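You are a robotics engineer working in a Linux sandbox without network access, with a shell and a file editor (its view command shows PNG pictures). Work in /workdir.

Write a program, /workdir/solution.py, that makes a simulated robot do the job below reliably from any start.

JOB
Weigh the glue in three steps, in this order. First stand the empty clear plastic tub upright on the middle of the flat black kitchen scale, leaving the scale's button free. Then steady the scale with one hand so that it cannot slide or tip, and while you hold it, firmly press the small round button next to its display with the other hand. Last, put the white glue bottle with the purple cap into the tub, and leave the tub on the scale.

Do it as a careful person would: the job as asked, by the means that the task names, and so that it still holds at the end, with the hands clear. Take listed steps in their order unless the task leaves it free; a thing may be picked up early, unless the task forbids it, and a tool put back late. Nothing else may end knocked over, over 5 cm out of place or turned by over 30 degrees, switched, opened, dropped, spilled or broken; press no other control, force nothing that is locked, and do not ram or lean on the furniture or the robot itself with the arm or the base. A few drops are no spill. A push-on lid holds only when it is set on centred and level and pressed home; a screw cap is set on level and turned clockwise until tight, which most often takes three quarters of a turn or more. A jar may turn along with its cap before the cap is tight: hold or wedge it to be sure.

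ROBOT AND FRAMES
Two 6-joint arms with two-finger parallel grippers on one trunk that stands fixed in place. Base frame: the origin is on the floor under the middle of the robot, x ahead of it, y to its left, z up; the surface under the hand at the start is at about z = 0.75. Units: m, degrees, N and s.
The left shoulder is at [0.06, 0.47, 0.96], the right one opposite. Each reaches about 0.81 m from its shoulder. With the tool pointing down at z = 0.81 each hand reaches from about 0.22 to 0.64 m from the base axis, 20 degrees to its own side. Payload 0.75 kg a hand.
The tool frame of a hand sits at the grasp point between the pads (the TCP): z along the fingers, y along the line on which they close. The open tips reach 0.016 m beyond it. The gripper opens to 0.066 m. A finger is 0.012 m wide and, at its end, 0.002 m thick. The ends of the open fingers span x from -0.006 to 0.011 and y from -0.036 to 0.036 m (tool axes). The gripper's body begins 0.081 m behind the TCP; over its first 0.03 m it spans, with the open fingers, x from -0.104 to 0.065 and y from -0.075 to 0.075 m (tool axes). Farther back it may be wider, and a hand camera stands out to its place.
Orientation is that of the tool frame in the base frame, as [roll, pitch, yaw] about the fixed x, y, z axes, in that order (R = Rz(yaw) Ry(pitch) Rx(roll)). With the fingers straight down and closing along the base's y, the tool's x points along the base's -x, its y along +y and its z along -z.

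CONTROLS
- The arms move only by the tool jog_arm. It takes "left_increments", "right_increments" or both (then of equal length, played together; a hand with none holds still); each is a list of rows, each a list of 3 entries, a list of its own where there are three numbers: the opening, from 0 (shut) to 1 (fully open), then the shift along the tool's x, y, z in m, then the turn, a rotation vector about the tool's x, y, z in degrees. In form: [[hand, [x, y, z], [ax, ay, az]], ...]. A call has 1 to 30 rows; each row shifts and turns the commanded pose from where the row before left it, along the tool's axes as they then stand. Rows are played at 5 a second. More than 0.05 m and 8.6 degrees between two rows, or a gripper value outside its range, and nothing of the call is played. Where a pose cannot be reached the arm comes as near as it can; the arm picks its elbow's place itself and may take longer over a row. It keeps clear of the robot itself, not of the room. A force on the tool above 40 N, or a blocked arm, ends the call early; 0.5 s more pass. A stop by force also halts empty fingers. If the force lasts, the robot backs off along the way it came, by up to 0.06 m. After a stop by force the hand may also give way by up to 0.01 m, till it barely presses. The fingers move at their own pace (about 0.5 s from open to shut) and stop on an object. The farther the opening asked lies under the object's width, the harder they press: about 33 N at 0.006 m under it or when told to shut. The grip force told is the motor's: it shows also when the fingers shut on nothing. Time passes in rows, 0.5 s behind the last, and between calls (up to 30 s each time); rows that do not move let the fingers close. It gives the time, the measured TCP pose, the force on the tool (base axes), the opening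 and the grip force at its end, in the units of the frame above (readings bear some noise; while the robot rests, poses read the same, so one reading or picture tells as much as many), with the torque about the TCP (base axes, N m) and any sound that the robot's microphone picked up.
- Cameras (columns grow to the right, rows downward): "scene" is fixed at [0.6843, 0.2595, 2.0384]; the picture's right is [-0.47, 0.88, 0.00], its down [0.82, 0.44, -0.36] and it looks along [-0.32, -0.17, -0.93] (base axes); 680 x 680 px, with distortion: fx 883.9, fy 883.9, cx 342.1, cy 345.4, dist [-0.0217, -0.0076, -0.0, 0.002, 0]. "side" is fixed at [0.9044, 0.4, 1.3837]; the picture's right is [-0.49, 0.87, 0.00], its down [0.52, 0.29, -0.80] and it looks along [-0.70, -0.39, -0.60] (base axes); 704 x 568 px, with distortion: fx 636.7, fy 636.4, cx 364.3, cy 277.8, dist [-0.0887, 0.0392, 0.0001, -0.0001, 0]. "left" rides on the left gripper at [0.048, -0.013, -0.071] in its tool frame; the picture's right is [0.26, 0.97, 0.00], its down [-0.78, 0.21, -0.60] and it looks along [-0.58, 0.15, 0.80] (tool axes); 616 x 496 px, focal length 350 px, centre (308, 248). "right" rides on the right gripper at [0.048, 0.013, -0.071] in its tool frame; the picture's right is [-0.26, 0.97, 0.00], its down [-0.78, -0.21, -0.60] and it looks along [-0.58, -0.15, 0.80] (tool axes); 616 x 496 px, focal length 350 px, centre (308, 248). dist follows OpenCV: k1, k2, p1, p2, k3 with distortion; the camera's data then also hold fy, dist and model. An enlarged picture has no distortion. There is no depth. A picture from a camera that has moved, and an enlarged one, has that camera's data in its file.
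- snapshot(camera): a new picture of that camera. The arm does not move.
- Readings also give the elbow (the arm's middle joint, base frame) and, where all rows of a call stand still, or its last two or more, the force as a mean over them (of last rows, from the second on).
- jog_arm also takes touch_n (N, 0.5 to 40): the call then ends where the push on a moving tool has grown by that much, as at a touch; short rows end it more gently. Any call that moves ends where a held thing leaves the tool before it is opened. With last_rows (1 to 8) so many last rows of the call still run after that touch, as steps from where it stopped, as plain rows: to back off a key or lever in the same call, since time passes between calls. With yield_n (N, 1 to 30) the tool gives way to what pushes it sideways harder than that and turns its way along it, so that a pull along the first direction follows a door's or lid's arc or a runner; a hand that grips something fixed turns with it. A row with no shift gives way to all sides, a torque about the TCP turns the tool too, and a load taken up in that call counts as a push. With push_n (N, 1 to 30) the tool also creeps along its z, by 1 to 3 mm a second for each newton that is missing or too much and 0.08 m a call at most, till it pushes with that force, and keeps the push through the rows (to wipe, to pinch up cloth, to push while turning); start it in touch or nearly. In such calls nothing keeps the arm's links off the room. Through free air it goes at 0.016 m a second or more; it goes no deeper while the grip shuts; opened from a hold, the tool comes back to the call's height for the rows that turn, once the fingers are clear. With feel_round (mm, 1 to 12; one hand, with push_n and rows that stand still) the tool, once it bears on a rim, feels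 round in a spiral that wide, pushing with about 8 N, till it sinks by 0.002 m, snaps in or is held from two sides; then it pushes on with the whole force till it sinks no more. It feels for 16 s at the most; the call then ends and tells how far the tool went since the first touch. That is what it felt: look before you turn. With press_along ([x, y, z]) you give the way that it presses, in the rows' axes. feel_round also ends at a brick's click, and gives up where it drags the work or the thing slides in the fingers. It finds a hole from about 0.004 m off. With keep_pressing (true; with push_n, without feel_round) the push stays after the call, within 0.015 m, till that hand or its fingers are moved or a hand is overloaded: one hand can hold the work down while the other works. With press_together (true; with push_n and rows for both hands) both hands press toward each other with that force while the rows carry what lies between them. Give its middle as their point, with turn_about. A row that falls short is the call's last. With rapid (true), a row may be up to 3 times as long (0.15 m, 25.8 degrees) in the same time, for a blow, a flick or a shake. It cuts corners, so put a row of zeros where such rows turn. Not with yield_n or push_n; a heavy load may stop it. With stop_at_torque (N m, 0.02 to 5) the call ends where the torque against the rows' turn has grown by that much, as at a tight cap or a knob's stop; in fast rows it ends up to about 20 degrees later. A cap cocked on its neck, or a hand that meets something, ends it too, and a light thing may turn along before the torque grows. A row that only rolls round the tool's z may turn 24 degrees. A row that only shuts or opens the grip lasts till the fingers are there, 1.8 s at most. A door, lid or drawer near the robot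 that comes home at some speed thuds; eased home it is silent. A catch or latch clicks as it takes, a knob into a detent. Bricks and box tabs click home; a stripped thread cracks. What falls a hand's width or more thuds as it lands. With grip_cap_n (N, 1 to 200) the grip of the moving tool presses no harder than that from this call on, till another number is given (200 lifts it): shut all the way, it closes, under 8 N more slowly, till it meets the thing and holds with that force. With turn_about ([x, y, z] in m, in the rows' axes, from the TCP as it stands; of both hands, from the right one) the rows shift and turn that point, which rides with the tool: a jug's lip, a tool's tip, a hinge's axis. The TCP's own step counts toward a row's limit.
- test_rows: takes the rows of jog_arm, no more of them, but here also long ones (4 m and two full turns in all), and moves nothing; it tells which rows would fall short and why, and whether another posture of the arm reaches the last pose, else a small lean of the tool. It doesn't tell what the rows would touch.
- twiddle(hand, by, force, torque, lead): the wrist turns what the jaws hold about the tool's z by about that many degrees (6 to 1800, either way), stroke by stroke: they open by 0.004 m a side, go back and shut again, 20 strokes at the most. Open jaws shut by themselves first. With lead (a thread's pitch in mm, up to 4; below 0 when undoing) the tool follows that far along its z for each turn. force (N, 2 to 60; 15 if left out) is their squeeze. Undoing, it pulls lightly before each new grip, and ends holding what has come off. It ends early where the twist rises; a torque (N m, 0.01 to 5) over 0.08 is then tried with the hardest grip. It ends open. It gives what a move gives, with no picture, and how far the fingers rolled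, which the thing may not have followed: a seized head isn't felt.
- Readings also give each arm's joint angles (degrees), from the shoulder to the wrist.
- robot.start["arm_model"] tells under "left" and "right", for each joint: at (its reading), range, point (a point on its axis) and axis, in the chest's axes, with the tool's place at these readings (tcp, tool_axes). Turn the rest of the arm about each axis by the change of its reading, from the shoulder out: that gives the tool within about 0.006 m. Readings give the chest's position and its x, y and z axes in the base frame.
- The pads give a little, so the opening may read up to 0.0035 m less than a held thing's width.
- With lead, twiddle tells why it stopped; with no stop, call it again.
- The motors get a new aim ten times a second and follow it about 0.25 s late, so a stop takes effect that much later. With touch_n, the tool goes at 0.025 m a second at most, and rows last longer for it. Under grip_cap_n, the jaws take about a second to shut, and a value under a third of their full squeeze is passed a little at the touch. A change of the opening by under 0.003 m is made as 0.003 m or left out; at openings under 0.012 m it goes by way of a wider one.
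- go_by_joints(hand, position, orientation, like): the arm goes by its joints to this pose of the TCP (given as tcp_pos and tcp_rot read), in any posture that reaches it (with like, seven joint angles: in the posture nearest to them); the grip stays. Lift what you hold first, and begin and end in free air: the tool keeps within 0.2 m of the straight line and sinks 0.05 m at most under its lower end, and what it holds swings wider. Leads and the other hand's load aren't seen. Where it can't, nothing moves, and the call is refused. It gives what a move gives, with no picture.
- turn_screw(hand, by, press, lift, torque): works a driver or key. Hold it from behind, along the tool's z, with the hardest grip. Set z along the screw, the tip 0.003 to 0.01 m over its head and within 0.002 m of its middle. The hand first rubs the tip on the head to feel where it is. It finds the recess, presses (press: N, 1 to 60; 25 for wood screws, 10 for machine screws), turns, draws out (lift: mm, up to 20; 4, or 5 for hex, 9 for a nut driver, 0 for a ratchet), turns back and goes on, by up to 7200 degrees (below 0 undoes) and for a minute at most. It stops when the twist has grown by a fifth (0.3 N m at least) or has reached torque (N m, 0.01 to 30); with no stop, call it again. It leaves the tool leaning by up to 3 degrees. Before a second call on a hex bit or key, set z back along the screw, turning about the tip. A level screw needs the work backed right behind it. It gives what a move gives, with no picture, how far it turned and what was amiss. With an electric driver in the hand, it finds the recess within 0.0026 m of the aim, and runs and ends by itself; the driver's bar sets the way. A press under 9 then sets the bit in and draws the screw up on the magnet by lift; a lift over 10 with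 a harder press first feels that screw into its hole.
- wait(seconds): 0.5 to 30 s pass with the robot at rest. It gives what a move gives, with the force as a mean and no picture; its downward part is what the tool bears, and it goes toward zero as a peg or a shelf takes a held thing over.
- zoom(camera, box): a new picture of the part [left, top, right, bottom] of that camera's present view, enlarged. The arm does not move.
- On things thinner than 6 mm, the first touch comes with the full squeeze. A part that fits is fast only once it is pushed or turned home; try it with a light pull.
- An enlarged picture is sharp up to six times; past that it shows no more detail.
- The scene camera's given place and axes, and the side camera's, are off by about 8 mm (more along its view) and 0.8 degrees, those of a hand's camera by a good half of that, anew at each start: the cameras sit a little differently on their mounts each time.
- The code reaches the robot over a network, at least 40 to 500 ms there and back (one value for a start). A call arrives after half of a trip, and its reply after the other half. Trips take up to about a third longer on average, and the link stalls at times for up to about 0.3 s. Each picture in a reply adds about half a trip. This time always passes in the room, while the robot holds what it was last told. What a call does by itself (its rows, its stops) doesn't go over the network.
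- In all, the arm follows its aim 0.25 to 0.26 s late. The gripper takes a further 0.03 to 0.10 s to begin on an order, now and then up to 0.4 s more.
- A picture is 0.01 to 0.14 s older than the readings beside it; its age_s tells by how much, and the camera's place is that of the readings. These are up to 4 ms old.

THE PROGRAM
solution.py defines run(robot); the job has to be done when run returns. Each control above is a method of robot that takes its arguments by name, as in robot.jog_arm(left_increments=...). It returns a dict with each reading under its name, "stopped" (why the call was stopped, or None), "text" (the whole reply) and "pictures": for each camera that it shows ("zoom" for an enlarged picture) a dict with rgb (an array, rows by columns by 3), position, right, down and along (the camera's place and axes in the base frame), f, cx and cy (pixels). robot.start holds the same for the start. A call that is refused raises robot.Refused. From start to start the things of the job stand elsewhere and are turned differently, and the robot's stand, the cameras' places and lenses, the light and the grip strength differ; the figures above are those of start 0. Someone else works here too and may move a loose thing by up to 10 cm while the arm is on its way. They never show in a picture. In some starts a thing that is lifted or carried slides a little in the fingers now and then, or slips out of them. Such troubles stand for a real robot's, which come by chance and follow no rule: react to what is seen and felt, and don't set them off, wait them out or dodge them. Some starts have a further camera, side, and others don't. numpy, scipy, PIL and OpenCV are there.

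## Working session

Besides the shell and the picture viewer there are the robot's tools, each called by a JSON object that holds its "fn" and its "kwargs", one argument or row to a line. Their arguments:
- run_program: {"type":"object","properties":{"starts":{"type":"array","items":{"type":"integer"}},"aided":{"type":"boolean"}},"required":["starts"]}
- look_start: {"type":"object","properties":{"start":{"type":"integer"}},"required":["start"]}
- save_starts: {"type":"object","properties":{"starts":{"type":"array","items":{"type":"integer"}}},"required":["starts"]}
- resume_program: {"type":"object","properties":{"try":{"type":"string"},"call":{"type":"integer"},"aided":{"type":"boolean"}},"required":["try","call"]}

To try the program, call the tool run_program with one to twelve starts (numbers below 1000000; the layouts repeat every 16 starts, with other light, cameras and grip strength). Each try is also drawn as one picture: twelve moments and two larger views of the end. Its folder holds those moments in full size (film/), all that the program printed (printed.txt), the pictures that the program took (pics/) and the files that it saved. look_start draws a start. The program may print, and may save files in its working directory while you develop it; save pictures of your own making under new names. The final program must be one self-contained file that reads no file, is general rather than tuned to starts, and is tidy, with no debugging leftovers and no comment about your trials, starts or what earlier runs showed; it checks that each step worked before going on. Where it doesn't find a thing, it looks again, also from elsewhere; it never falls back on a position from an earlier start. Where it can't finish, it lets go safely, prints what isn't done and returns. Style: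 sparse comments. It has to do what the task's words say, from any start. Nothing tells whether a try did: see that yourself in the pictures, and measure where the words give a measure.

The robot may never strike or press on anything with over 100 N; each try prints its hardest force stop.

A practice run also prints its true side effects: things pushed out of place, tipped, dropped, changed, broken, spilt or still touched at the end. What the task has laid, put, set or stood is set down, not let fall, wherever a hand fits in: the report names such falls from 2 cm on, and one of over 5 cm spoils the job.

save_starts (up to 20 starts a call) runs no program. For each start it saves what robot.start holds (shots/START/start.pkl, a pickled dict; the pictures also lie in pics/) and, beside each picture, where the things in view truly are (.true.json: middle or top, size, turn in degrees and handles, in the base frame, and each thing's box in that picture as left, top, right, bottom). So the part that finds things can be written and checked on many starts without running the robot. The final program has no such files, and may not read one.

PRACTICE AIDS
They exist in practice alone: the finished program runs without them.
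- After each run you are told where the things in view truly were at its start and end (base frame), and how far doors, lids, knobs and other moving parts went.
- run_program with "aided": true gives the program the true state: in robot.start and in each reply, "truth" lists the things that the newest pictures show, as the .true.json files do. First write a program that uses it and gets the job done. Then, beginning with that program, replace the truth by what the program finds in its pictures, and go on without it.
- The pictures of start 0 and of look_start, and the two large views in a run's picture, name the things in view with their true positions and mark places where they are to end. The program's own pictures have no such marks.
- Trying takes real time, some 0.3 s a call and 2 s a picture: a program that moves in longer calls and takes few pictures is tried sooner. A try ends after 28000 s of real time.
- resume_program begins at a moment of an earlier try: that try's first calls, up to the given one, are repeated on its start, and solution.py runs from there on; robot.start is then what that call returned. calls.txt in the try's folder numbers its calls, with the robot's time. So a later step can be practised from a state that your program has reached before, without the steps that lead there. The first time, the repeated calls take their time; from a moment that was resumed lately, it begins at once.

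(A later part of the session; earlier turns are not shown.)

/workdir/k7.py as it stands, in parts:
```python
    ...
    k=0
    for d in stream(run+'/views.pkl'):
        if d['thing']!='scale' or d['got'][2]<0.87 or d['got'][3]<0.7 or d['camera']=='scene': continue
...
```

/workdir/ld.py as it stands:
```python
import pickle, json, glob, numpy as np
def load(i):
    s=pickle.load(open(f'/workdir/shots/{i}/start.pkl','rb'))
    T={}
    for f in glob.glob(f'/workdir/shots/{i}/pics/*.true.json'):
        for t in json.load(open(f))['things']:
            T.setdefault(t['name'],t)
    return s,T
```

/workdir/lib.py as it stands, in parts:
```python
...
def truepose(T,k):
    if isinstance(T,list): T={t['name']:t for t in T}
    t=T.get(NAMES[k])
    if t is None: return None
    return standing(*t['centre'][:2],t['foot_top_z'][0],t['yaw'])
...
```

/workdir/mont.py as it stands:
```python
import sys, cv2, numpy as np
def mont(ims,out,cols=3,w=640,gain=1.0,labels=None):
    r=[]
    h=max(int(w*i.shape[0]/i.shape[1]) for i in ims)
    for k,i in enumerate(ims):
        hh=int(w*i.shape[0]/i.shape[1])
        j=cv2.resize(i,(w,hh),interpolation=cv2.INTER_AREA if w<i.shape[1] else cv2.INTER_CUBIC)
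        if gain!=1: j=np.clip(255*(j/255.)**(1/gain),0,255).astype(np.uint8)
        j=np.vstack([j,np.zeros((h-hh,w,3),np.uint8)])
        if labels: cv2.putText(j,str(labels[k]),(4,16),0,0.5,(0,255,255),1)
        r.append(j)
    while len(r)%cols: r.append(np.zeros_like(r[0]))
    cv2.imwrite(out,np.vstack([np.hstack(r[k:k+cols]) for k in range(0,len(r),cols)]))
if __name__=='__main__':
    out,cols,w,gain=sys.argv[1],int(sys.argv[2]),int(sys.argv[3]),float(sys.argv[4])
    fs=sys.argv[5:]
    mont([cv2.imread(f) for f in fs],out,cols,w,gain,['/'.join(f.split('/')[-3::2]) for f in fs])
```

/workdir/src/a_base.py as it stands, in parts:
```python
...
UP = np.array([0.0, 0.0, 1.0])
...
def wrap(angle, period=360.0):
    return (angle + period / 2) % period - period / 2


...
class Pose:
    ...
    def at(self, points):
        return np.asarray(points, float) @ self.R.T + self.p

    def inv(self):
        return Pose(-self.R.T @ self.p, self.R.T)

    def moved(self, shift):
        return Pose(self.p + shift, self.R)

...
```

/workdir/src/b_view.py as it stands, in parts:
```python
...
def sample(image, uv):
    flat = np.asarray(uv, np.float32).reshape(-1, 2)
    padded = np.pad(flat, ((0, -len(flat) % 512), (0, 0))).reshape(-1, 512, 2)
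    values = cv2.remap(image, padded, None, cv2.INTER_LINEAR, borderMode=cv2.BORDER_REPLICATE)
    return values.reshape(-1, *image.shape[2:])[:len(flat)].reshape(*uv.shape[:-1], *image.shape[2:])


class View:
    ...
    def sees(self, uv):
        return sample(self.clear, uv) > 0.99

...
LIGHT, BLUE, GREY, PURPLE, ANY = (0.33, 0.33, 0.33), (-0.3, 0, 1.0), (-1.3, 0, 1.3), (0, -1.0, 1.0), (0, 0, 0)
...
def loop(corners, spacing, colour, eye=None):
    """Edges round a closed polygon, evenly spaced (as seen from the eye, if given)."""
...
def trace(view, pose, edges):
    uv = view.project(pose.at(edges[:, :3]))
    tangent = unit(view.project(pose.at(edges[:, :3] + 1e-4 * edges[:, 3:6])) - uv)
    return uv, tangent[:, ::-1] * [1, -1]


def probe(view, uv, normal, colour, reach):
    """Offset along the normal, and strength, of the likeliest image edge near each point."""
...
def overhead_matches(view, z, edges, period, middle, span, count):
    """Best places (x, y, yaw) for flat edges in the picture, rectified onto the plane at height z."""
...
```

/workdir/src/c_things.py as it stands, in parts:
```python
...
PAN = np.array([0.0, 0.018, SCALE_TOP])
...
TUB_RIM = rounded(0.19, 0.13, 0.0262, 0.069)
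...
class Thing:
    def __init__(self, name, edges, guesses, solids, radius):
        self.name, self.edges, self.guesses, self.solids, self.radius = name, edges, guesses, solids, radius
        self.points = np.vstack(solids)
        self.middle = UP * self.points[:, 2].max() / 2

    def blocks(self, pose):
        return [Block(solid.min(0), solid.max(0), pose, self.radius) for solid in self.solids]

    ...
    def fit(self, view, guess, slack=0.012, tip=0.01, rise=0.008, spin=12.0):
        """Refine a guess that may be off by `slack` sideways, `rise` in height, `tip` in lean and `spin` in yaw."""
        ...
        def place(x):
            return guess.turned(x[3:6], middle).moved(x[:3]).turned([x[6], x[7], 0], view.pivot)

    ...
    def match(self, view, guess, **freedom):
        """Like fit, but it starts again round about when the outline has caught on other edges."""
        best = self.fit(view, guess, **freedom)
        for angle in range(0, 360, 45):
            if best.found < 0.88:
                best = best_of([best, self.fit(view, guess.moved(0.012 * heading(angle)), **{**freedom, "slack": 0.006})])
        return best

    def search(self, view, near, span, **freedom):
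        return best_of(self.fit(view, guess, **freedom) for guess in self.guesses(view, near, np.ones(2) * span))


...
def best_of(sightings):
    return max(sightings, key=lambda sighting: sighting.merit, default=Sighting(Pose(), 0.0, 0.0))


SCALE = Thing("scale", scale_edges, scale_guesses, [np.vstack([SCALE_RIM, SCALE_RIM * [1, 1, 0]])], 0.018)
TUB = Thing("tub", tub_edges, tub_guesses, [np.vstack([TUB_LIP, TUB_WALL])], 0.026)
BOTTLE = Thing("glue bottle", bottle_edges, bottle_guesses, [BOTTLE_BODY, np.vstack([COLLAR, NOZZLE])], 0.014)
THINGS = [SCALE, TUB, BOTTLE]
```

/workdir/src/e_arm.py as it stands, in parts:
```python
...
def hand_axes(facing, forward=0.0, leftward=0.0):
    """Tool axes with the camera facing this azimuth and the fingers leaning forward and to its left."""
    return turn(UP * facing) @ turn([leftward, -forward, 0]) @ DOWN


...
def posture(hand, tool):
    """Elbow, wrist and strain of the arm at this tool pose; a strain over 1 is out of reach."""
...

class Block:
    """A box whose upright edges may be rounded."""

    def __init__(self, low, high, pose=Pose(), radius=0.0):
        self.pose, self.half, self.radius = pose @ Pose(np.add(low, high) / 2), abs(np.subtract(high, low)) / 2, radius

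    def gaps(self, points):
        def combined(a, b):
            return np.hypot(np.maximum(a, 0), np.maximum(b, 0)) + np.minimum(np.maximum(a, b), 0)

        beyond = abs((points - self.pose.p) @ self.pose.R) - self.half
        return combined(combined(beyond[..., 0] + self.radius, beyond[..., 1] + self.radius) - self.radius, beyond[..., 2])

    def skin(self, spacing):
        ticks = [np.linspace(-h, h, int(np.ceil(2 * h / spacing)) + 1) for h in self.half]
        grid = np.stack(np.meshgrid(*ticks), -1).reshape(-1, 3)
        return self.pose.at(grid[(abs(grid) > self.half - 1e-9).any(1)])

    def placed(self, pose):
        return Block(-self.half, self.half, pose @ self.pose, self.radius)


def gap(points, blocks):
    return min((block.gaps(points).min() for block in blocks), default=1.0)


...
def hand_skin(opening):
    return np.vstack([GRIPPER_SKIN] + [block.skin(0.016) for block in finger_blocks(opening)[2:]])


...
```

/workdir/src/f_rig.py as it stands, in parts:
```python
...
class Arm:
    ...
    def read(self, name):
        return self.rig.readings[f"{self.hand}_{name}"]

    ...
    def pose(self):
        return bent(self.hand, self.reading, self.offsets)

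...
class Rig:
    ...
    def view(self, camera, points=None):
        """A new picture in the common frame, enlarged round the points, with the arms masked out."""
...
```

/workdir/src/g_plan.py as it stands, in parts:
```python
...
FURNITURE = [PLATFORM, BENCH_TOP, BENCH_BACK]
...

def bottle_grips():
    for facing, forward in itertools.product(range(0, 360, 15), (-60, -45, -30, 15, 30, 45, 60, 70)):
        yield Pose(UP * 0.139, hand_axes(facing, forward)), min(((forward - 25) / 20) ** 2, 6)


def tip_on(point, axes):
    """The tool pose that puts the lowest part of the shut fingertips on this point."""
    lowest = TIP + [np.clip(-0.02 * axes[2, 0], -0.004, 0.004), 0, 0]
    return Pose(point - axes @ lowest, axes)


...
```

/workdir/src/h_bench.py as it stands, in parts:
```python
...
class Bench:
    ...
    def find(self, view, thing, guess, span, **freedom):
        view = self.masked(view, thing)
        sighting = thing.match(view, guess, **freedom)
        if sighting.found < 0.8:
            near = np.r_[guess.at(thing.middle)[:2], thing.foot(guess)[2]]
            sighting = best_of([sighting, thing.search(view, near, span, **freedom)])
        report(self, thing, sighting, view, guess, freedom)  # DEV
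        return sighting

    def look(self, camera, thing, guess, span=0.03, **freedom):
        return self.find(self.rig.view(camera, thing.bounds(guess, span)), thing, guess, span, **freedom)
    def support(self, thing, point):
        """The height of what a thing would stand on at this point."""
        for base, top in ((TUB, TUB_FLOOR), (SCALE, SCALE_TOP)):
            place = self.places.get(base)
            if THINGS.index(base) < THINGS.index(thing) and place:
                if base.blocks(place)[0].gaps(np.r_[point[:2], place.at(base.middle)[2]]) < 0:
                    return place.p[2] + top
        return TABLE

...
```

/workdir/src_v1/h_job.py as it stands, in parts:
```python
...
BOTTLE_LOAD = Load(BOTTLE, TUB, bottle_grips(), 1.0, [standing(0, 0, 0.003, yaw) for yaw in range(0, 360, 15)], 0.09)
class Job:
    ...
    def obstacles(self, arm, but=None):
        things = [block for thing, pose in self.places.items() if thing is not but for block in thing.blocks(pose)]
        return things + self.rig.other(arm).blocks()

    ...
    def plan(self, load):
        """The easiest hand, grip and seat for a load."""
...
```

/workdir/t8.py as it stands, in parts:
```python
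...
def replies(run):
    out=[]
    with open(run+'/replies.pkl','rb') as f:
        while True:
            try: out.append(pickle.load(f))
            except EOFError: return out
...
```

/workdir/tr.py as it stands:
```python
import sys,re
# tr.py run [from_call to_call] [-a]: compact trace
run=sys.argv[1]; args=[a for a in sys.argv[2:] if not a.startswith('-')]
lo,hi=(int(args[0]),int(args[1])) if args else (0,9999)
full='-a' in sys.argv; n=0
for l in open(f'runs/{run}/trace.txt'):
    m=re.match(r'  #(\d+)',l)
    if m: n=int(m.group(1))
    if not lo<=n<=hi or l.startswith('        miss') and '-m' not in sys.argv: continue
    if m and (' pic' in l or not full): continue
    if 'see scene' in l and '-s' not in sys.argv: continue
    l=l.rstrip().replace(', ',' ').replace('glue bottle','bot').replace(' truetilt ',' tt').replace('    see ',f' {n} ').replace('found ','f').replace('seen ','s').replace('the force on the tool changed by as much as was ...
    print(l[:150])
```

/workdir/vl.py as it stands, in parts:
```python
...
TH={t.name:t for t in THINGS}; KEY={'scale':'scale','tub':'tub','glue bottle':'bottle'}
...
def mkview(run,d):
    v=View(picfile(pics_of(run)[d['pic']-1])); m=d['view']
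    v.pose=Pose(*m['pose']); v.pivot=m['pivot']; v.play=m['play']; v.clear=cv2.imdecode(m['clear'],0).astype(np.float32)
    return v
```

View /workdir/runs/013_start5/film.png

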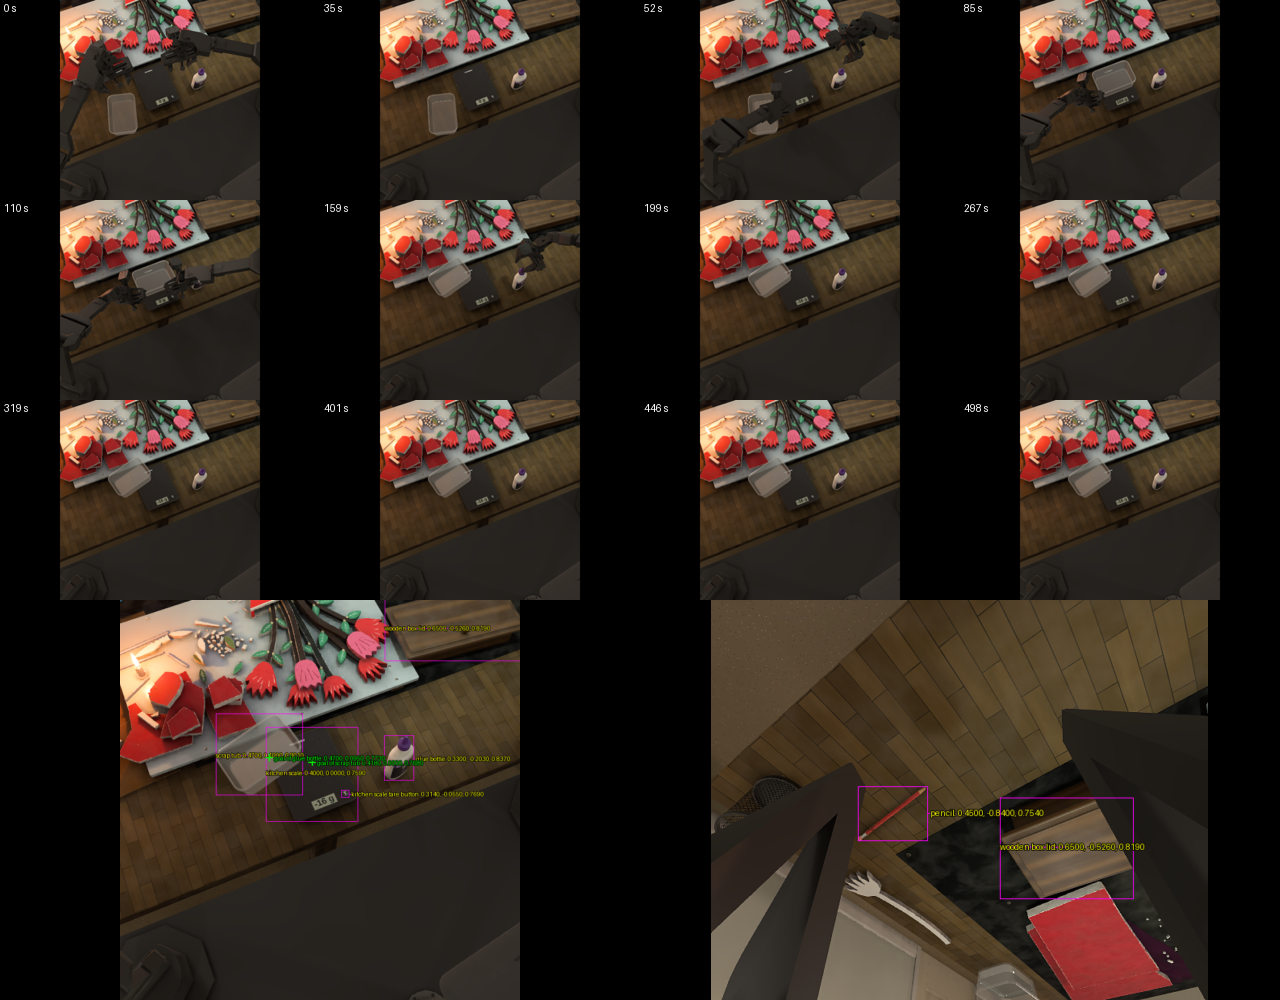

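```bash
cd /workdir && cat vl.py && python - <<'E'
import pickle,numpy as np
f=open('runs/013_start5/replies.pkl','rb'); n=0
while True:
    try: name,kw,r=pickle.load(f)
    except EOFError: break
    if 92<=n<=110:
        b=[t for t in r.get('truth') or [] if t['name']=='glue bottle']
        print(n,name,r.get('right_tcp_pos'),r.get('right_opening'),r.get('right_grip_force'),[(t['centre'],t['tilt'],t['foot_top_z']) for t in b])
    n+=1
E
ls runs/013_start5/film runs/013_start5/fit_09* runs/013_start5/fit_10*
```

```text
# loader of recorded views
exec(open('t8.py').read().split("if __name__")[0])
import os
TH={t.name:t for t in THINGS}; KEY={'scale':'scale','tub':'tub','glue bottle':'bottle'}
def stream(path):
    with open(path,'rb') as f:
        while True:
            try: yield pickle.load(f)
            except (EOFError,pickle.UnpicklingError): return
def pics_of(run):
    return [f[:-4] for f in sorted(glob.glob(run+'/pics/*.png')) if not os.path.basename(f).startswith('000')]
def mkview(run,d):
    v=View(picfile(pics_of(run)[d['pic']-1])); m=d['view']
    v.pose=Pose(*m['pose']); v.pivot=m['pivot']; v.play=m['play']; v.clear=cv2.imdecode(m['clear'],0).astype(np.float32)
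    return v
92 jog_arm [0.3316, -0.2002, 0.8842] 0.0661 0.0 [([0.331, -0.2, 0.837], 0, [0.75, 0.925])]
93 snapshot None None None [([0.331, -0.2, 0.837], 0, [0.75, 0.925])]
94 jog_arm [0.3325, -0.2006, 0.886] 0.0661 0.1 [([0.331, -0.2, 0.837], 0, [0.75, 0.925])]
95 jog_arm [0.3332, -0.201, 0.8898] 0.0661 0.1 [([0.331, -0.2, 0.837], 0, [0.75, 0.925])]
96 jog_arm [0.3331, -0.2013, 0.8899] 0.0287 32.9 [([0.332, -0.2, 0.838], 0, [0.75, 0.925])]
97 jog_arm [0.3328, -0.2038, 0.9999] 0.0099 33.6 [([0.333, -0.204, 0.901], 1, [0.813, 0.989])]
98 jog_arm [0.4217, -0.0028, 0.9939] 0.0093 33.0 [([0.416, -0.005, 0.897], 5, [0.807, 0.988])]
99 zoom None None None [([0.416, -0.005, 0.897], 5, [0.807, 0.988])]
100 snapshot None None None [([0.416, -0.005, 0.897], 5, [0.807, 0.988])]
101 jog_arm [0.3351, -0.2008, 1.0032] 0.0087 33.0 [([0.336, -0.201, 0.902], 1, [0.814, 0.99])]
102 jog_arm [0.3405, -0.1908, 0.9389] 0.009 33.3 [([0.336, -0.196, 0.839], 6, [0.748, 0.93])]
103 jog_arm [0.3404, -0.1911, 0.9388] 0.009 33.0 [([0.336, -0.196, 0.839], 6, [0.748, 0.93])]
104 jog_arm [0.3408, -0.191, 0.9388] 0.009 33.0 [([0.336, -0.196, 0.839], 6, [0.748, 0.93])]
105 jog_arm [0.3407, -0.191, 0.9388] 0.0531 0.1 [([0.331, -0.203, 0.838], 1, [0.75, 0.925])]
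106 jog_arm [0.3377, -0.2233, 0.9907] 0.0531 0.1 [([0.33, -0.203, 0.837], 0, [0.75, 0.925])]
107 jog_arm [0.3017, -0.6001, 1.0771] 0.0531 0.1 [([0.33, -0.203, 0.837], 0, [0.75, 0.925])]
108 jog_arm [0.3021, -0.6003, 1.077] 0.0661 0.0 [([0.33, -0.203, 0.837], 0, [0.75, 0.925])]
109 snapshot None None None [([0.33, -0.203, 0.837], 0, [0.75, 0.925])]
110 zoom None None None [([0.33, -0.203, 0.837], 0, [0.75, 0.925])]
runs/013_start5/fit_091_right_tle.jpg
runs/013_start5/fit_093_right_tle.jpg
runs/013_start5/fit_099_left_tub.jpg
runs/013_start5/fit_100_left_tub.jpg

runs/013_start5/film:
00_0s.png
01_35s.png
02_52s.png
03_85s.png
04_110s.png
05_159s.png
06_199s.png
07_267s.png
08_319s.png
09_401s.png
10_446s.png
11_498s.png
```

```bash
cd /workdir && cat > slides.py <<'E'
import pickle,numpy as np,sys,glob
from scipy.spatial.transform import Rotation as Ro
def stream(path):
    with open(path,'rb') as f:
        while True:
            try: yield pickle.load(f)
            except (EOFError,pickle.UnpicklingError): return
for run in sorted(sum([glob.glob('runs/'+a+'*') for a in sys.argv[1:]],[])):
    out=[]; held={}
    for n,(name,kw,r) in enumerate(stream(run+'/replies.pkl')):
        for h in ('left','right'):
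            if r.get(h+'_tcp_pos') is None: continue
            o=r[h+'_opening']; p=np.array(r[h+'_tcp_pos']); R=Ro.from_euler('xyz',r[h+'_tcp_rot'],degrees=True).as_matrix()
            if r[h+'_grip_force']>10 and o>0.001:
                ts=[t for t in r.get('truth') or [] if t['name'] in('glue bottle','scrap tub') and np.linalg.norm(np.array(t['centre'])-p)<0.13]
                if h in held: ts=[t for t in ts if t['name']==held[h][0]]
                if not ts: continue
                t=min(ts,key=lambda t:np.linalg.norm(np.array(t['centre'])-p)) if h in held or o<0.015 else [t for t in ts if 'glue' in t['name']][0]
                rel=R.T@(np.array(t['centre'])-p)
                if h not in held: held[h]=(t['name'],rel); out.append(f"\n   #{n} {h[0]} {t['name'][-3:]} o{o*1000:.1f} F{r[h+'_grip_force']:.0f}:")
                else:
                    d=rel-held[h][1]; out.append(f"{np.linalg.norm(d)*1000:.0f}/{t['tilt']}" + (f"(o{o*1000:.0f})" if np.linalg.norm(d)>0.012 else ''))
            elif h in held:
                del held[h]
                if r.get('stopped'): out.append('LOST')
    print(run[5:],' '.join(out))
E
python slides.py 011 013
```

```text
011_start0 
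   #34 l tub o2.6 F32: 1/0 3/1 3/1 3/1 3/1 3/1 3/1 3/1 
   #102 r tle o30.0 F33: 1/0 3/1 3/1 4/1 3/6 2/8 3/8 3/6 3/6
011_start10 
   #34 l tub o3.2 F33: 2/2 16/6(o3) 15/1(o3) 15/1(o3) 15/1(o3) 15/1(o3) 15/1(o3) 
   #100 r tle o29.2 F33: LOST 
   #118 r tle o28.4 F33: 2/1 7/3 8/3 8/4 7/2 7/2 7/3 7/3 6/3 7/3
011_start11 
   #49 l tub o3.5 F33: 2/3 9/5 9/1 9/1 9/1 9/0 9/0 
   #120 r tle o29.5 F33: 2/1 3/2 3/2 3/8 2/7 2/6 2/6 2/5 2/5
011_start2 
   #46 l tub o3.9 F33: 5/5 6/3 6/4 6/2 6/0 5/0 5/0 5/0 
   #114 r tle o30.0 F33: 4/2 9/3 9/0 6/1 6/1 7/2 7/1
011_start3 
   #32 l tub o4.1 F33: 5/4 8/6 9/1 8/1 8/0 9/0 8/1 8/1 
   #102 r tle o31.6 F33: 5/3 11/2 11/3 10/3 11/3 11/3 10/3 11/3
011_start5 
   #35 l tub o4.1 F33: 5/5 9/10 10/10 10/10 9/9 11/7 10/7 
   #64 r tub o4.6 F33: 10/6 7/5 7/5 8/5 3/0 3/0 
   #123 r tle o29.0 F33: 1/0 2/1 1/2 2/1 2/1 2/1 2/1 2/0
011_start6 
011_start7 
   #34 l tub o2.6 F33: 2/1 11/2 11/1 11/1 11/1 11/0 11/0 
   #105 r tle o27.1 F33: 5/3 17/4(o27) 18/5(o27) 18/5(o27) 17/4(o27) 17/3(o27) 17/2(o27) 17/1(o27) 17/1(o27) 17/0(o27) 17/0(o27)
011_start8 
   #52 l tub o3.2 F33: 1/3 8/4 8/1 8/0 8/0 8/0 8/0 8/1 8/2 
   #122 r tle o28.9 F33: 4/2 10/2 10/4 11/4 11/4 11/5 11/5
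011_start9 
   #35 l tub o3.0 F33: 1/2 10/4 11/4 11/4 10/4 10/1 10/2 
   #99 r tle o28.2 F33: 5/1 7/3 6/1 3/2 3/2 3/1 3/1
013_start5 
   #38 l tub o3.2 F33: 3/2 13/3(o3) 11/1 10/1 10/0 
   #96 r tle o28.7 F33: 47/1(o10) 45/5(o9) 49/1(o9) 50/6(o9) 50/6(o9) 50/6(o9)
```

```bash
cd /workdir && cat > sl2.py <<'E'
import pickle,numpy as np,sys
exec(open('slides.py').read().split('for run in')[0])
run,h,name,a,b=sys.argv[1],sys.argv[2],{'b':'glue bottle','t':'scrap tub'}[sys.argv[3]],int(sys.argv[4]),int(sys.argv[5])
for n,(c,kw,r) in enumerate(stream('runs/'+run+'/replies.pkl')):
    if a<=n<=b and r.get(h+'_tcp_pos'):
        p=np.array(r[h+'_tcp_pos'])
        for t in r.get('truth') or []:
            if t['name']==name: print(n,r['clock'],p,'d',np.round((np.array(t['centre'])-p)*1000),'tilt',t['tilt'],'yaw',t['yaw'],'foot',t['foot_top_z'][0],'o',r[h+'_opening'],r[h+'_tcp_rot'])
E
python sl2.py 011_start7 right b 104 112; echo; python sl2.py 011_start10 left t 33 38; echo; python sl2.py 011_start10 right b 99 103; echo;  python sl2.py 013_start5 left t 37 42
```

```text
104 139.9 [ 0.3426 -0.2695  0.8848] d [  8.  -4. -48.] tilt 0 yaw 123.0 foot 0.75 o 0.066 [-178.6, 43.1, -173.6]
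105 141.4 [ 0.3437 -0.2674  0.8884] d [  6.  -2. -49.] tilt 2 yaw 123.0 foot 0.75 o 0.0271 [-179.1, 43.8, -173.7]
106 143.0 [ 0.3424 -0.2707  0.9997] d [  2.  -3. -53.] tilt 3 yaw 123.0 foot 0.858 o 0.0271 [-178.5, 42.7, -173.2]
108 148.8 [0.4133 0.0757 0.9953] d [ -3.  -6. -58.] tilt 4 yaw -162.0 foot 0.847 o 0.0271 [-178.6, 45.5, -99.6]
109 149.6 [0.4106 0.0783 0.9937] d [ -4.  -5. -59.] tilt 5 yaw -161.0 foot 0.845 o 0.0271 [-179.2, 46.2, -99.2]
110 150.5 [0.4084 0.0757 0.9949] d [ -4.  -5. -59.] tilt 5 yaw -161.0 foot 0.846 o 0.0271 [-179.5, 46.4, -99.7]
111 151.4 [0.4081 0.0751 1.0071] d [ -3.  -4. -58.] tilt 4 yaw -161.0 foot 0.859 o 0.0271 [-178.3, 47.3, -98.7]

33 48.9 [0.4487 0.3036 0.8022] d [-83.  26. -17.] tilt 0 yaw -18.0 foot 0.75 o 0.053 [-174.5, 18.6, 73.4]
34 50.1 [0.4496 0.3039 0.8043] d [-86.  27. -18.] tilt 0 yaw -18.0 foot 0.75 o 0.0032 [-174.4, 18.5, 73.8]
35 51.2 [0.4495 0.3029 0.8467] d [-85.  27. -22.] tilt 2 yaw -18.0 foot 0.785 o 0.0028 [-175.2, 18.4, 73.1]
37 56.9 [0.4529 0.0526 0.8459] d [  0. -80. -28.] tilt 6 yaw 86.0 foot 0.772 o 0.0028 [-173.5, 22.2, 176.5]

99 140.1 [ 0.2545 -0.2469  0.8892] d [  1.  -4. -52.] tilt 0 yaw -80.0 foot 0.75 o 0.066 [178.7, 29.6, 175.5]
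100 141.5 [ 0.255  -0.2468  0.8926] d [  0.  -3. -55.] tilt 0 yaw -79.0 foot 0.75 o 0.0292 [178.2, 29.8, 175.7]
101 143.5 [ 0.2545 -0.2472  0.9776] d [  -4.   -6. -141.] tilt 0 yaw -82.0 foot 0.75 o 0.0 [177.8, 29.4, 175.1]
102 147.7 [ 0.2544 -0.2472  0.9775] d [  -3.   -6. -141.] tilt 0 yaw -82.0 foot 0.75 o 0.0 [177.8, 29.3, 175.1]
103 150.5 [ 0.3034 -0.5979  1.0739] d [ -52.  345. -237.] tilt 0 yaw -82.0 foot 0.75 o 0.0 [179.4, 0.0, 159.4]

37 51.3 [0.2963 0.134  0.8075] d [ 17.  66. -22.] tilt 0 yaw 164.0 foot 0.75 o 0.0531 [166.2, 12.8, 153.1]
38 52.5 [0.2961 0.1338 0.8089] d [ 16.  63. -24.] tilt 0 yaw 164.0 foot 0.75 o 0.0032 [166.3, 12.9, 152.7]
39 53.7 [0.2966 0.1361 0.8589] d [ 14.  62. -26.] tilt 2 yaw 164.0 foot 0.795 o 0.0029 [166.2, 13.6, 153.7]
40 57.1 [ 0.3574 -0.001   0.8508] d [ 59.  -1. -20.] tilt 3 yaw 90.0 foot 0.791 o 0.0029 [168.3, 3.8, 82.3]
42 58.3 [ 3.591e-01 -7.000e-04  8.356e-01] d [ 61.  -1. -18.] tilt 1 yaw 89.0 foot 0.781 o 0.0029 [166.2, 4.8, 80.7]
```

```bash
cd /workdir && cat lib.py t6.py && python - <<'E'
p='src/e_arm.py'; s=open(p).read()
old=s[s.index('class Block:'):s.index('    def skin(')]
new='''class Block:
    """A box whose upright edges may be rounded; with a wall thickness, only its upright walls."""

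    def __init__(self, low, high, pose=Pose(), radius=0.0, wall=1.0):
        self.pose, self.half = pose @ Pose(np.add(low, high) / 2), abs(np.subtract(high, low)) / 2
        self.radius, self.wall = radius, wall

    def gaps(self, points):
        def combined(a, b):
            return np.hypot(np.maximum(a, 0), np.maximum(b, 0)) + np.minimum(np.maximum(a, b), 0)

        beyond = abs((points - self.pose.p) @ self.pose.R) - self.half
        outside = combined(beyond[..., 0] + self.radius, beyond[..., 1] + self.radius) - self.radius
        return combined(np.maximum(outside, -outside - self.wall), beyond[..., 2])

'''
s=s.replace(old,new)
open(p,'w').write(s)
p='src/c_things.py'; s=open(p).read()
s=s.replace('''    def __init__(self, name, edges, guesses, solids, radius):
        self.name, self.edges, self.guesses, self.solids, self.radius = name, edges, guesses, solids, radius
''','''    def __init__(self, name, edges, guesses, solids, **shape):
        self.name, self.edges, self.guesses, self.solids, self.shape = name, edges, guesses, solids, shape
''')
s=s.replace("pose, self.radius) for solid in self.solids]","pose, **self.shape) for solid in self.solids]")
s=s.replace("[1, 1, 0]])], 0.018)","[1, 1, 0]])], radius=0.018)").replace("TUB_WALL])], 0.026)","TUB_WALL])], radius=0.026, wall=0.008)").replace("NOZZLE])], 0.014)","NOZZLE])], radius=0.014)")
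open(p,'w').write(s)
p='src/h_bench.py'; s=open(p).read()
s=s.replace("if base.blocks(place)[0].gaps(np.r_[point[:2], place.at(base.middle)[2]]) < 0:","if (abs(place.inv().at(point)) < base.points.max(0))[:2].all():")
open(p,'w').write(s)
p='src/g_plan.py'; s=open(p).read()
old=s[s.index('def bottle_grips'):s.index('def tip_on')]
new='''def bottle_grips():
    """Across the flat of the body, which holds best, or else on the cap's collar."""
    for facing, askew, forward in itertools.product((0, 180), range(-24, 25, 8), (40, 47, 55)):
        yield Pose(UP * 0.078, hand_axes(facing + askew, forward)), (askew / 12) ** 2 + ((forward - 40) / 15) ** 2
    for facing, forward in itertools.product(range(0, 360, 15), (-60, -45, -30, 15, 30, 45, 60, 70)):
        yield Pose(UP * 0.139, hand_axes(facing, forward)), 20 + min(((forward - 25) / 20) ** 2, 6)


'''
s=s.replace(old,new); open(p,'w').write(s)
E
```

```text
import glob, pickle, time
def note(*a): print(*[np.round(x,4) if isinstance(x,(np.ndarray,float)) else x for x in a])
for _f in sorted(glob.glob('/workdir/src/[a-z]_*.py')): exec(compile(open(_f).read(),_f,'exec'))
from ld import load
from mont import mont
NAMES={'scale':'kitchen scale','tub':'scrap tub','bottle':'glue bottle'}
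def truepose(T,k):
    if isinstance(T,list): T={t['name']:t for t in T}
    t=T.get(NAMES[k])
    if t is None: return None
    return standing(*t['centre'][:2],t['foot_top_z'][0],t['yaw'])
def bgr(v,g=0.7): return np.clip(255*(v.rgb/255.)**g,0,255).astype(np.uint8)[...,::-1].copy()
def draw(im,v,pose,edges,c=(0,255,0),nrm=False):
    uv,n=trace(v,pose,edges)
    for q,m,s in zip(uv,n,v.sees(uv)):
        if abs(q).max()>5000: continue
        cv2.circle(im,tuple(int(round(a*16)) for a in q),12,c if s else (255,0,0),-1,cv2.LINE_AA,4)
        if nrm: cv2.line(im,tuple(int(a) for a in q),tuple(int(a) for a in q+5*m),(0,0,255))
def picfile(path):
    import json
    p=json.load(open(path+'.json')); p['rgb']=cv2.imread(path+'.png')[...,::-1].copy(); return p
np.set_printoptions(suppress=True,linewidth=200)
exec(open('lib.py').read())
for i in range(16):
    s,T=load(i); S=truepose(T,'scale'); t=time.time()
    ob=TUB.blocks(S@Pose(PAN))+BOTTLE.blocks(truepose(T,'bottle'))
    try: h,H,p,K=press_poses(S,ob)
    except Trouble as e: print(i,e); continue
    g=gap(K.at(hand_skin(0)),hand_blocks(h,H,0))
    print('   ',i,S.p[:2],round(S.yaw),'gap %.3f'%g,np.round(hand_angles(H.R)),np.round(hand_angles(K.R)),'strain %.2f %.2f'%(posture('left',H)[2],posture('right',K)[2]),'tub %.3f %.3f plat %.3f %.3f'%(*[gap(X.at(hand_skin(0)),ob) for X in (H,K)],*[gap(X.at(hand_skin(0)),[PLATFORM]) for X in (H,K)]),'%.1fs'%(time.time()-t))
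```

```bash
cd /workdir && cat > t9.py <<'E'
exec(open('lib.py').read())
class FakeRobot:
    def __init__(s,start): s.start=start
def fakejob(i):
    s,T=load(i); job=Job(FakeRobot(s)); r=job.rig.readings=dict(s)
    for h,a in job.arms.items():
        r[h+'_tcp_pos']=a.rest.p; r[h+'_tcp_rot']=Rotation.from_matrix(a.rest.R).as_euler('xyz',degrees=True)
    for th,k in ((SCALE,'scale'),(TUB,'tub'),(BOTTLE,'bottle')): job.places[th]=truepose(T,k)
    return job
if __name__=='__main__':
  for i in range(16):
    job=fakejob(i); P=job.places; P[TUB]=P[SCALE]@Pose(PAN); t=time.time()
    print(i,P[BOTTLE].p[:2],round(P[BOTTLE].yaw),end=' ')
    arm,grip,seat=job.plan(BOTTLE_LOAD)
    a,b=P[BOTTLE]@grip,P[TUB]@seat@grip
    print('      strain %.2f %.2f %.2f gaps %.3f %.3f  %.1fs'%(posture(arm.hand,a)[2],posture(arm.hand,b)[2],posture(arm.hand,b.moved(UP*.1))[2],gap(a.at(hand_skin(.07)),FURNITURE+job.bench.obstacles(arm,BOTTLE)),gap(b.at(hand_skin(.07)),FURNITURE+job.bench.obstacles(arm,BOTTLE)),time.time()-t))
E
python t9.py
```

```text
0 [ 0.367 -0.275] 103 plan 4.1806 right [0.    0.    0.078] [95. 40.  0.] [36. 40.  0.]
      strain 0.55 0.79 0.27 gaps 0.074 0.024  0.9s
1 [ 0.404 -0.382] -91 plan 1.9723 right [0.    0.    0.078] [89. 40. -0.] [26. 40.  0.]
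      strain 0.59 0.53 0.10 gaps 0.074 0.027  0.5s
2 [ 0.498 -0.24 ] -115 plan 0.2773 right [0.    0.    0.078] [65. 40. -0.] [18. 40. -0.]
      strain 0.33 0.02 0.09 gaps 0.071 0.027  0.4s
3 [ 0.443 -0.348] -144 plan 4.5692 right [0.    0.    0.078] [44. 40.  0.] [-16.  40.   0.]
      strain 0.70 0.58 0.74 gaps 0.074 0.024  0.5s
4 [ 0.531 -0.203] -136 plan 11.8627 right [0.    0.    0.078] [60. 47. -0.] [17. 47. -0.]
      strain 0.47 0.72 0.85 gaps 0.042 0.016  0.5s
5 [ 0.331 -0.2  ] -85 plan 1.4882 right [0.    0.    0.078] [95. 40. -0.] [-0. 40.  0.]
      strain 0.49 0.34 0.51 gaps 0.074 0.027  0.6s
6 [ 0.468 -0.146] 28 plan 13.903 right [0.    0.    0.078] [20. 40.  0.] [ 8. 40.  0.]
      strain 0.97 0.31 0.48 gaps 0.017 0.025  0.4s
7 [ 0.351 -0.273] 123 plan 11.6341 right [0.    0.    0.078] [-49.  40.   0.] [25. 40. -0.]
      strain 0.63 0.47 0.63 gaps 0.063 0.014  1.3s
8 [ 0.42  -0.311] 93 plan 1.9674 right [0.    0.    0.078] [85. 40.  0.] [-15.  40.   0.]
      strain 0.49 0.27 0.44 gaps 0.074 0.025  0.6s
9 [ 0.42  -0.223] 169 plan 4.9908 right [0.    0.    0.078] [153.  40.   0.] [-22.  40.   0.]
      strain 0.69 0.27 0.38 gaps 0.053 0.027  0.4s
10 [ 0.255 -0.251] -80 plan 10.1865 right [0.    0.    0.078] [116.  40.  -0.] [-4. 40.  0.]
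      strain 0.68 0.24 0.41 gaps 0.015 0.027  0.5s
11 [ 0.387 -0.247] 165 plan 7.6865 right [0.    0.    0.078] [-15.  40.   0.] [ 4. 40.  0.]
      strain 0.46 0.72 0.88 gaps 0.074 0.019  1.1s
12 [ 0.467 -0.214] -143 plan 7.4592 right [0.    0.    0.078] [61. 40.  0.] [-14.  40.   0.]
      strain 0.64 0.53 0.69 gaps 0.074 0.024  0.5s
13 [ 0.407 -0.141] -157 plan 3.2928 right [0.    0.    0.078] [15. 40. -0.] [-0. 40.  0.]
      strain 0.66 0.39 0.56 gaps 0.024 0.025  0.5s
14 [ 0.404 -0.09 ] 19 plan 21.497 right [0.    0.    0.139] [ 4. 45. -0.] [84. 45.  0.]
      strain 0.13 0.27 0.42 gaps 0.043 0.063  0.9s
15 [ 0.288 -0.348] 41 plan 23.0815 right [0.    0.    0.139] [86. 45.  0.] [71. 45. -0.]
      strain 0.58 0.41 0.50 gaps 0.064 0.063  0.7s
```

```bash
cd /workdir && python - <<'E'
p='src/h_bench.py'; s=open(p).read()
s=s.replace('''            sighting = best_of([sighting, thing.search(view, near, span, **freedom)])
        report(''','''            sighting = best_of([sighting, thing.search(view, near, span, **freedom)])
        if 0.2 < sighting.found < 0.75 and thing is not SCALE:
            tilted = thing.match(view, sighting.pose, **{**freedom, "tip": 8.0})
            sighting = tilted if tilted.merit > sighting.merit + 0.1 else sighting
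        report(''')
open(p,'w').write(s)
E
cat > t10.py <<'E'
exec(open('vl.py').read())
import sys
def report(*a): pass
run='runs/'+sys.argv[1]; lo,hi=int(sys.argv[2]),int(sys.argv[3])
B=Bench(None)
for d in stream(run+'/views.pkl'):
    if not lo<=d['n']<=hi or (len(sys.argv)>4 and sys.argv[4] not in d['thing']): continue
    th=TH[d['thing']]; v=mkview(run,d); t=time.time()
    s=B.find(v,th,Pose(*d['guess']),0.03,**d['freedom'])
    T=[t for t in d['truth'] if t['name']==NAMES[KEY[d['thing']]]]
    print(d['n'],d['camera'],d['thing'],'was %.2f now %.2f seen %.2f lean %.1f'%(d['got'][2],s.found,s.seen,s.pose.lean),[(np.round((s.pose.at(th.middle)-t['centre'])*1000),t['tilt'],round(wrap(s.pose.yaw-t['yaw'],180))) for t in T],'%.1fs'%(time.time()-t))
E
python t10.py 013_start5 99 200 tub; python tr.py 013_start5 108 116 -s
```

```text
99 left tub was 0.21 now 0.21 seen 0.85 lean 0.2 [(array([ -53., -103.,   -3.]), 11, -12)] 0.3s
100 left tub was 0.48 now 0.20 seen 0.84 lean 0.2 [(array([ -56., -103.,   -4.]), 10, -11)] 0.3s
111 scene tub was 0.39 now 0.73 seen 1.00 lean 10.1 [(array([-1.,  0., 12.]), 10, 0)] 0.4s
114 side tub was 0.42 now 0.93 seen 1.00 lean 11.1 [(array([ 4., -2., -4.]), 10, 0)] 0.2s
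120 left tub was 0.37 now 0.37 seen 1.00 lean 0.5 [(array([ 116., -277.,  -16.]), 10, -11)] 0.3s
124 right tub was 0.49 now 0.49 seen 1.00 lean 1.4 [(array([ -76., -125.,  -21.]), 10, 80)] 0.3s
137 scene tub was 0.38 now 0.73 seen 1.00 lean 10.1 [(array([-1.,  0., 12.]), 10, 0)] 0.3s
140 side tub was 0.39 now 0.93 seen 1.00 lean 11.1 [(array([ 4., -2., -4.]), 10, 0)] 0.2s
143 right tub was 0.33 now 0.33 seen 1.00 lean 0.5 [(array([  1.,  11., -22.]), 10, -5)] 0.3s
147 left tub was 0.38 now 0.38 seen 1.00 lean 0.4 [(array([ 116., -275.,  -16.]), 10, -12)] 0.3s
151 right tub was 0.49 now 0.49 seen 0.87 lean 0.3 [(array([-112., -124.,  -26.]), 10, 79)] 0.3s
161 left tub was 0.29 now 0.29 seen 0.98 lean 0.4 [(array([193.,  28., -11.]), 10, -26)] 0.3s
165 scene tub was 0.39 now 0.73 seen 1.00 lean 10.1 [(array([-1.,  0., 12.]), 10, 0)] 0.3s
168 side tub was 0.39 now 0.93 seen 1.00 lean 11.1 [(array([ 4., -2., -4.]), 10, 0)] 0.2s
174 left tub was 0.26 now 0.26 seen 1.00 lean 0.5 [(array([ 173., -540.,  -12.]), 10, -20)] 0.3s
178 right tub was 0.45 now 0.45 seen 1.00 lean 0.2 [(array([ -85., -123.,  -28.]), 10, 79)] 0.3s
185 right tub was 0.45 now 0.45 seen 0.53 lean 0.7 [(array([ -42., -103.,    1.]), 10, -12)] 0.3s
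192 scene tub was 0.65 now 0.65 seen 0.77 lean 0.0 [(array([ -43., -281.,  -62.]), 10, 79)] 0.3s
197 right tub was 0.82 now 0.82 seen 0.49 lean 2.2 [(array([ -76., -270.,  -22.]), 10, 79)] 0.1s
 110 scene bot [.326 -.2 .857] yaw 108 lean .0 f0.83 s1.00 err [-4 3 20] yaw 1 tt0
 111 scene tub [.468 .097 .816] yaw 105 lean .0 f0.39 s1.00 err [-2 -3 15] yaw 4 tt10
 112 scene scale [.401 -.0 .768] yaw -90 lean .0 f0.95 s0.68 err [1 0 9] yaw -0 tt0
 114 side tub [.472 .099 .796] yaw 94 lean .0 f0.42 s1.00 err [2 -1 -5] yaw -7 tt10
```

```bash
cd /workdir && ls runs/013_start5/fit_1[89]* && python mont.py /tmp/m.png 2 560 1 runs/013_start5/fit_185_right_tub.jpg runs/013_start5/fit_192_scene_tub.jpg runs/013_start5/fit_197_right_tub.jpg runs/013_start5/fit_120_left_tub.jpg; python tr.py 013_start5 183 200 -s
```

```text
runs/013_start5/fit_185_right_tub.jpg
runs/013_start5/fit_191_scene_tle.jpg
runs/013_start5/fit_192_scene_tub.jpg
runs/013_start5/fit_193_scene_ale.jpg
runs/013_start5/fit_197_right_tub.jpg
 185 right tub [.428 -.003 .802] yaw 89 lean .7 f0.45 s0.53 err [-42 -103 1] yaw -12 tt10
TROUBLE the tub is not to be seen
 191 scene bot [.326 -.2 .858] yaw 108 lean .0 f0.83 s1.00 err [-4 3 21] yaw 1 tt0
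 192 scene tub [.427 -.181 .739] yaw 0 lean .0 f0.65 s0.77 err [-43 -281 -62] yaw 79 tt10
 193 scene scale [.404 -.002 .758] yaw -90 lean .0 f0.80 s1.00 err [4 -2 -1] yaw -0 tt0
tub on scale [.1658 .0033 -.0] 90.2108
plan 3.6491 right [.0 .06 .056] [.1 .0 -7.0] [89.9 -.0 -7.0]
 197 right tub [.394 -.17 .779] yaw 0 lean 2.2 f0.82 s0.49 err [-76 -270 -22] yaw 79 tt10
```

View /tmp/m.png

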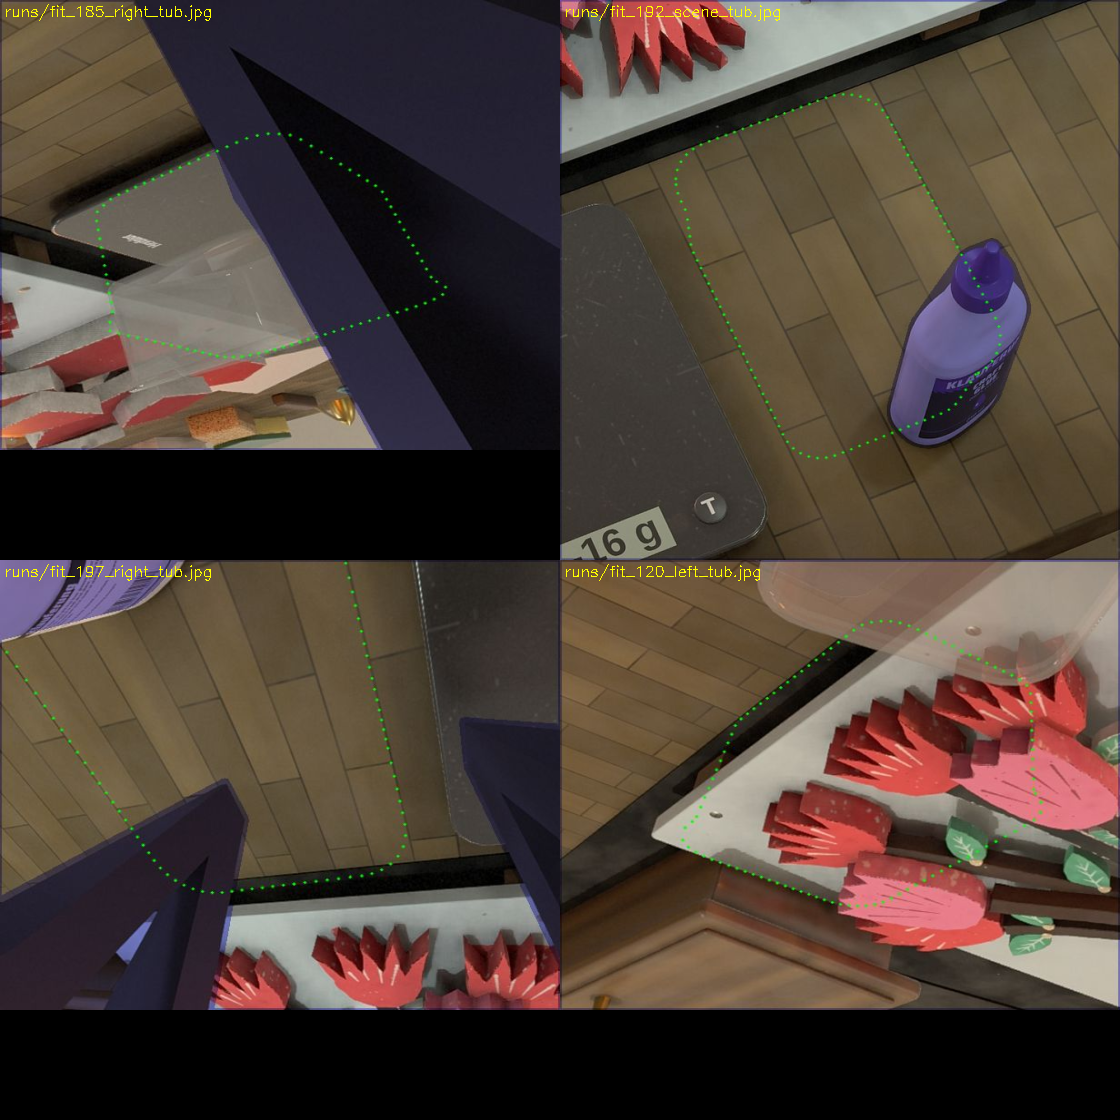

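```bash
cd /workdir && cat > t11.py <<'E'
exec(open('vl.py').read())
import sys
def scores(view,pose,th):
    edges=th.edges(view,pose); uv,normal=trace(view,pose,edges); seen=view.sees(uv)
    if seen.sum()<12: return None
    edges,uv,normal=edges[seen],uv[seen],normal[seen]
    px=view.f[0]/np.linalg.norm(pose.at(th.middle)-view.pose.p); r=np.clip(px*0.0006,1.5,40)
    off,st=probe(view,uv,normal,edges[:,6:],2*r)
    near=np.exp(-(off/r)**2); trust=np.clip((st-.04)/.1,0,1)
    out=[np.mean(trust*near)]
    for mm in (0.002,0.004):
        d=max(3,px*mm); c=uv+off[:,None]*normal
        a,b=[sum(sample(view.smooth,c+s*k*d*normal) for k in (0.7,1,1.3))/3 for s in (1,-1)]
        ch=(a-b)/((a+b)/2+6); col=edges[:,6:]
        w=np.where(col.any(1),(ch*col).sum(1),np.linalg.norm(ch,axis=1)*.6)
        out.append(np.mean(np.clip((np.minimum(st,w)-.04)/.1,0,1)*near))
        out.append(np.mean(np.clip((np.minimum(st,w)-.06)/.14,0,1)*near))
    return out+[seen.mean()]
rows=[]
for run in sorted(glob.glob('runs/011*')+['runs/013_start5']):
    k=0
    for d in stream(run+'/views.pkl'):
        if d['thing']!='tub': continue
        k+=1
        if k>22: break
        v=mkview(run,d); T=[t for t in d['truth'] if t['name']=='scrap tub']
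        if not T: continue
        P=Pose(*d['got'][:2]); good=np.linalg.norm((P.at(TUB.middle)-T[0]['centre'])[:2])<0.025 and T[0]['tilt']<9 and abs(wrap(P.yaw-T[0]['yaw'],180))<8
        sc=scores(v,P,TUB)
        if sc and good: rows.append((1,d['camera'],sc,run,d['n']))
        if k%3==0:
            for g in overhead_matches(v,0.82,loop(TUB_RIM,.004,BLUE),180,np.array(T[0]['centre']),(.2,.3),6):
                s=TUB.fit(v,g.moved(UP*.75),rise=.02)
                if np.linalg.norm((s.pose.at(TUB.middle)-T[0]['centre'])[:2])>0.08 and s.seen>.3:
                    sc=scores(v,s.pose,TUB)
                    if sc: rows.append((0,d['camera'],sc,run,d['n']))
pickle.dump(rows,open('/tmp/rows.pkl','wb'))
for cams in (('scene','side'),('left','right')):
    pos=np.array([r[2] for r in rows if r[0] and r[1] in cams]); neg=np.array([r[2] for r in rows if not r[0] and r[1] in cams])
    print(cams,len(pos),len(neg)); print(np.percentile(pos,[0,5,20,50],axis=0).round(2)); print(np.percentile(neg,[80,95,100],axis=0).round(2))
E
time python t11.py
```

```text
('scene', 'side') 65 6
[[0.75 0.68 0.67 0.68 0.67 0.86]
 [0.82 0.82 0.81 0.82 0.81 0.9 ]
 [0.89 0.88 0.88 0.86 0.85 1.  ]
 [0.96 0.96 0.96 0.96 0.96 1.  ]]
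[[0.25 0.2  0.17 0.18 0.17 0.85]
 [0.36 0.33 0.21 0.32 0.21 0.85]
 [0.4  0.37 0.23 0.37 0.23 0.85]]
('left', 'right') 85 68
[[0.25 0.23 0.22 0.22 0.17 0.1 ]
 [0.71 0.69 0.68 0.67 0.67 0.16]
 [0.8  0.77 0.74 0.75 0.73 0.41]
 [0.91 0.91 0.9  0.9  0.9  0.73]]
[[0.41 0.38 0.37 0.38 0.37 0.94]
 [0.5  0.48 0.46 0.45 0.45 1.  ]
 [0.55 0.55 0.54 0.55 0.55 1.  ]]
real	0m11.964s
user	0m11.993s
sys	0m0.136s
```

```bash
cd /workdir && cat > t12.py <<'E'
exec(open('t11.py').read().split('rows=[]')[0])
run='runs/013_start5'
for d in stream(run+'/views.pkl'):
    if d['thing']=='tub' and d['n']>110 and d['got'][2]>0.44:
        print(d['n'],d['camera'],np.round(scores(mkview(run,d),Pose(*d['got'][:2]),TUB),2))
E
python t12.py
```

```text
124 right [0.49 0.48 0.47 0.47 0.46 1.  ]
151 right [0.49 0.45 0.44 0.45 0.43 0.87]
178 right [0.45 0.45 0.45 0.45 0.45 1.  ]
185 right [0.45 0.43 0.36 0.41 0.33 0.53]
192 scene [0.65 0.25 0.19 0.27 0.21 0.77]
197 right [0.82 0.23 0.18 0.26 0.21 0.49]
201 right [0.59 0.25 0.22 0.29 0.24 0.34]
220 right [0.52 0.52 0.51 0.52 0.51 1.  ]
227 right [0.55 0.21 0.16 0.18 0.14 1.  ]
247 right [0.55 0.54 0.54 0.54 0.54 0.96]
260 scene [0.65 0.24 0.2  0.27 0.2  0.77]
265 right [0.84 0.44 0.35 0.48 0.43 0.37]
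285 right [0.51 0.51 0.5  0.51 0.5  0.99]
289 left [0.63 0.23 0.17 0.29 0.19 0.68]
295 right [0.46 0.46 0.46 0.46 0.46 0.37]
316 right [0.84 0.49 0.39 0.48 0.4  0.33]
```

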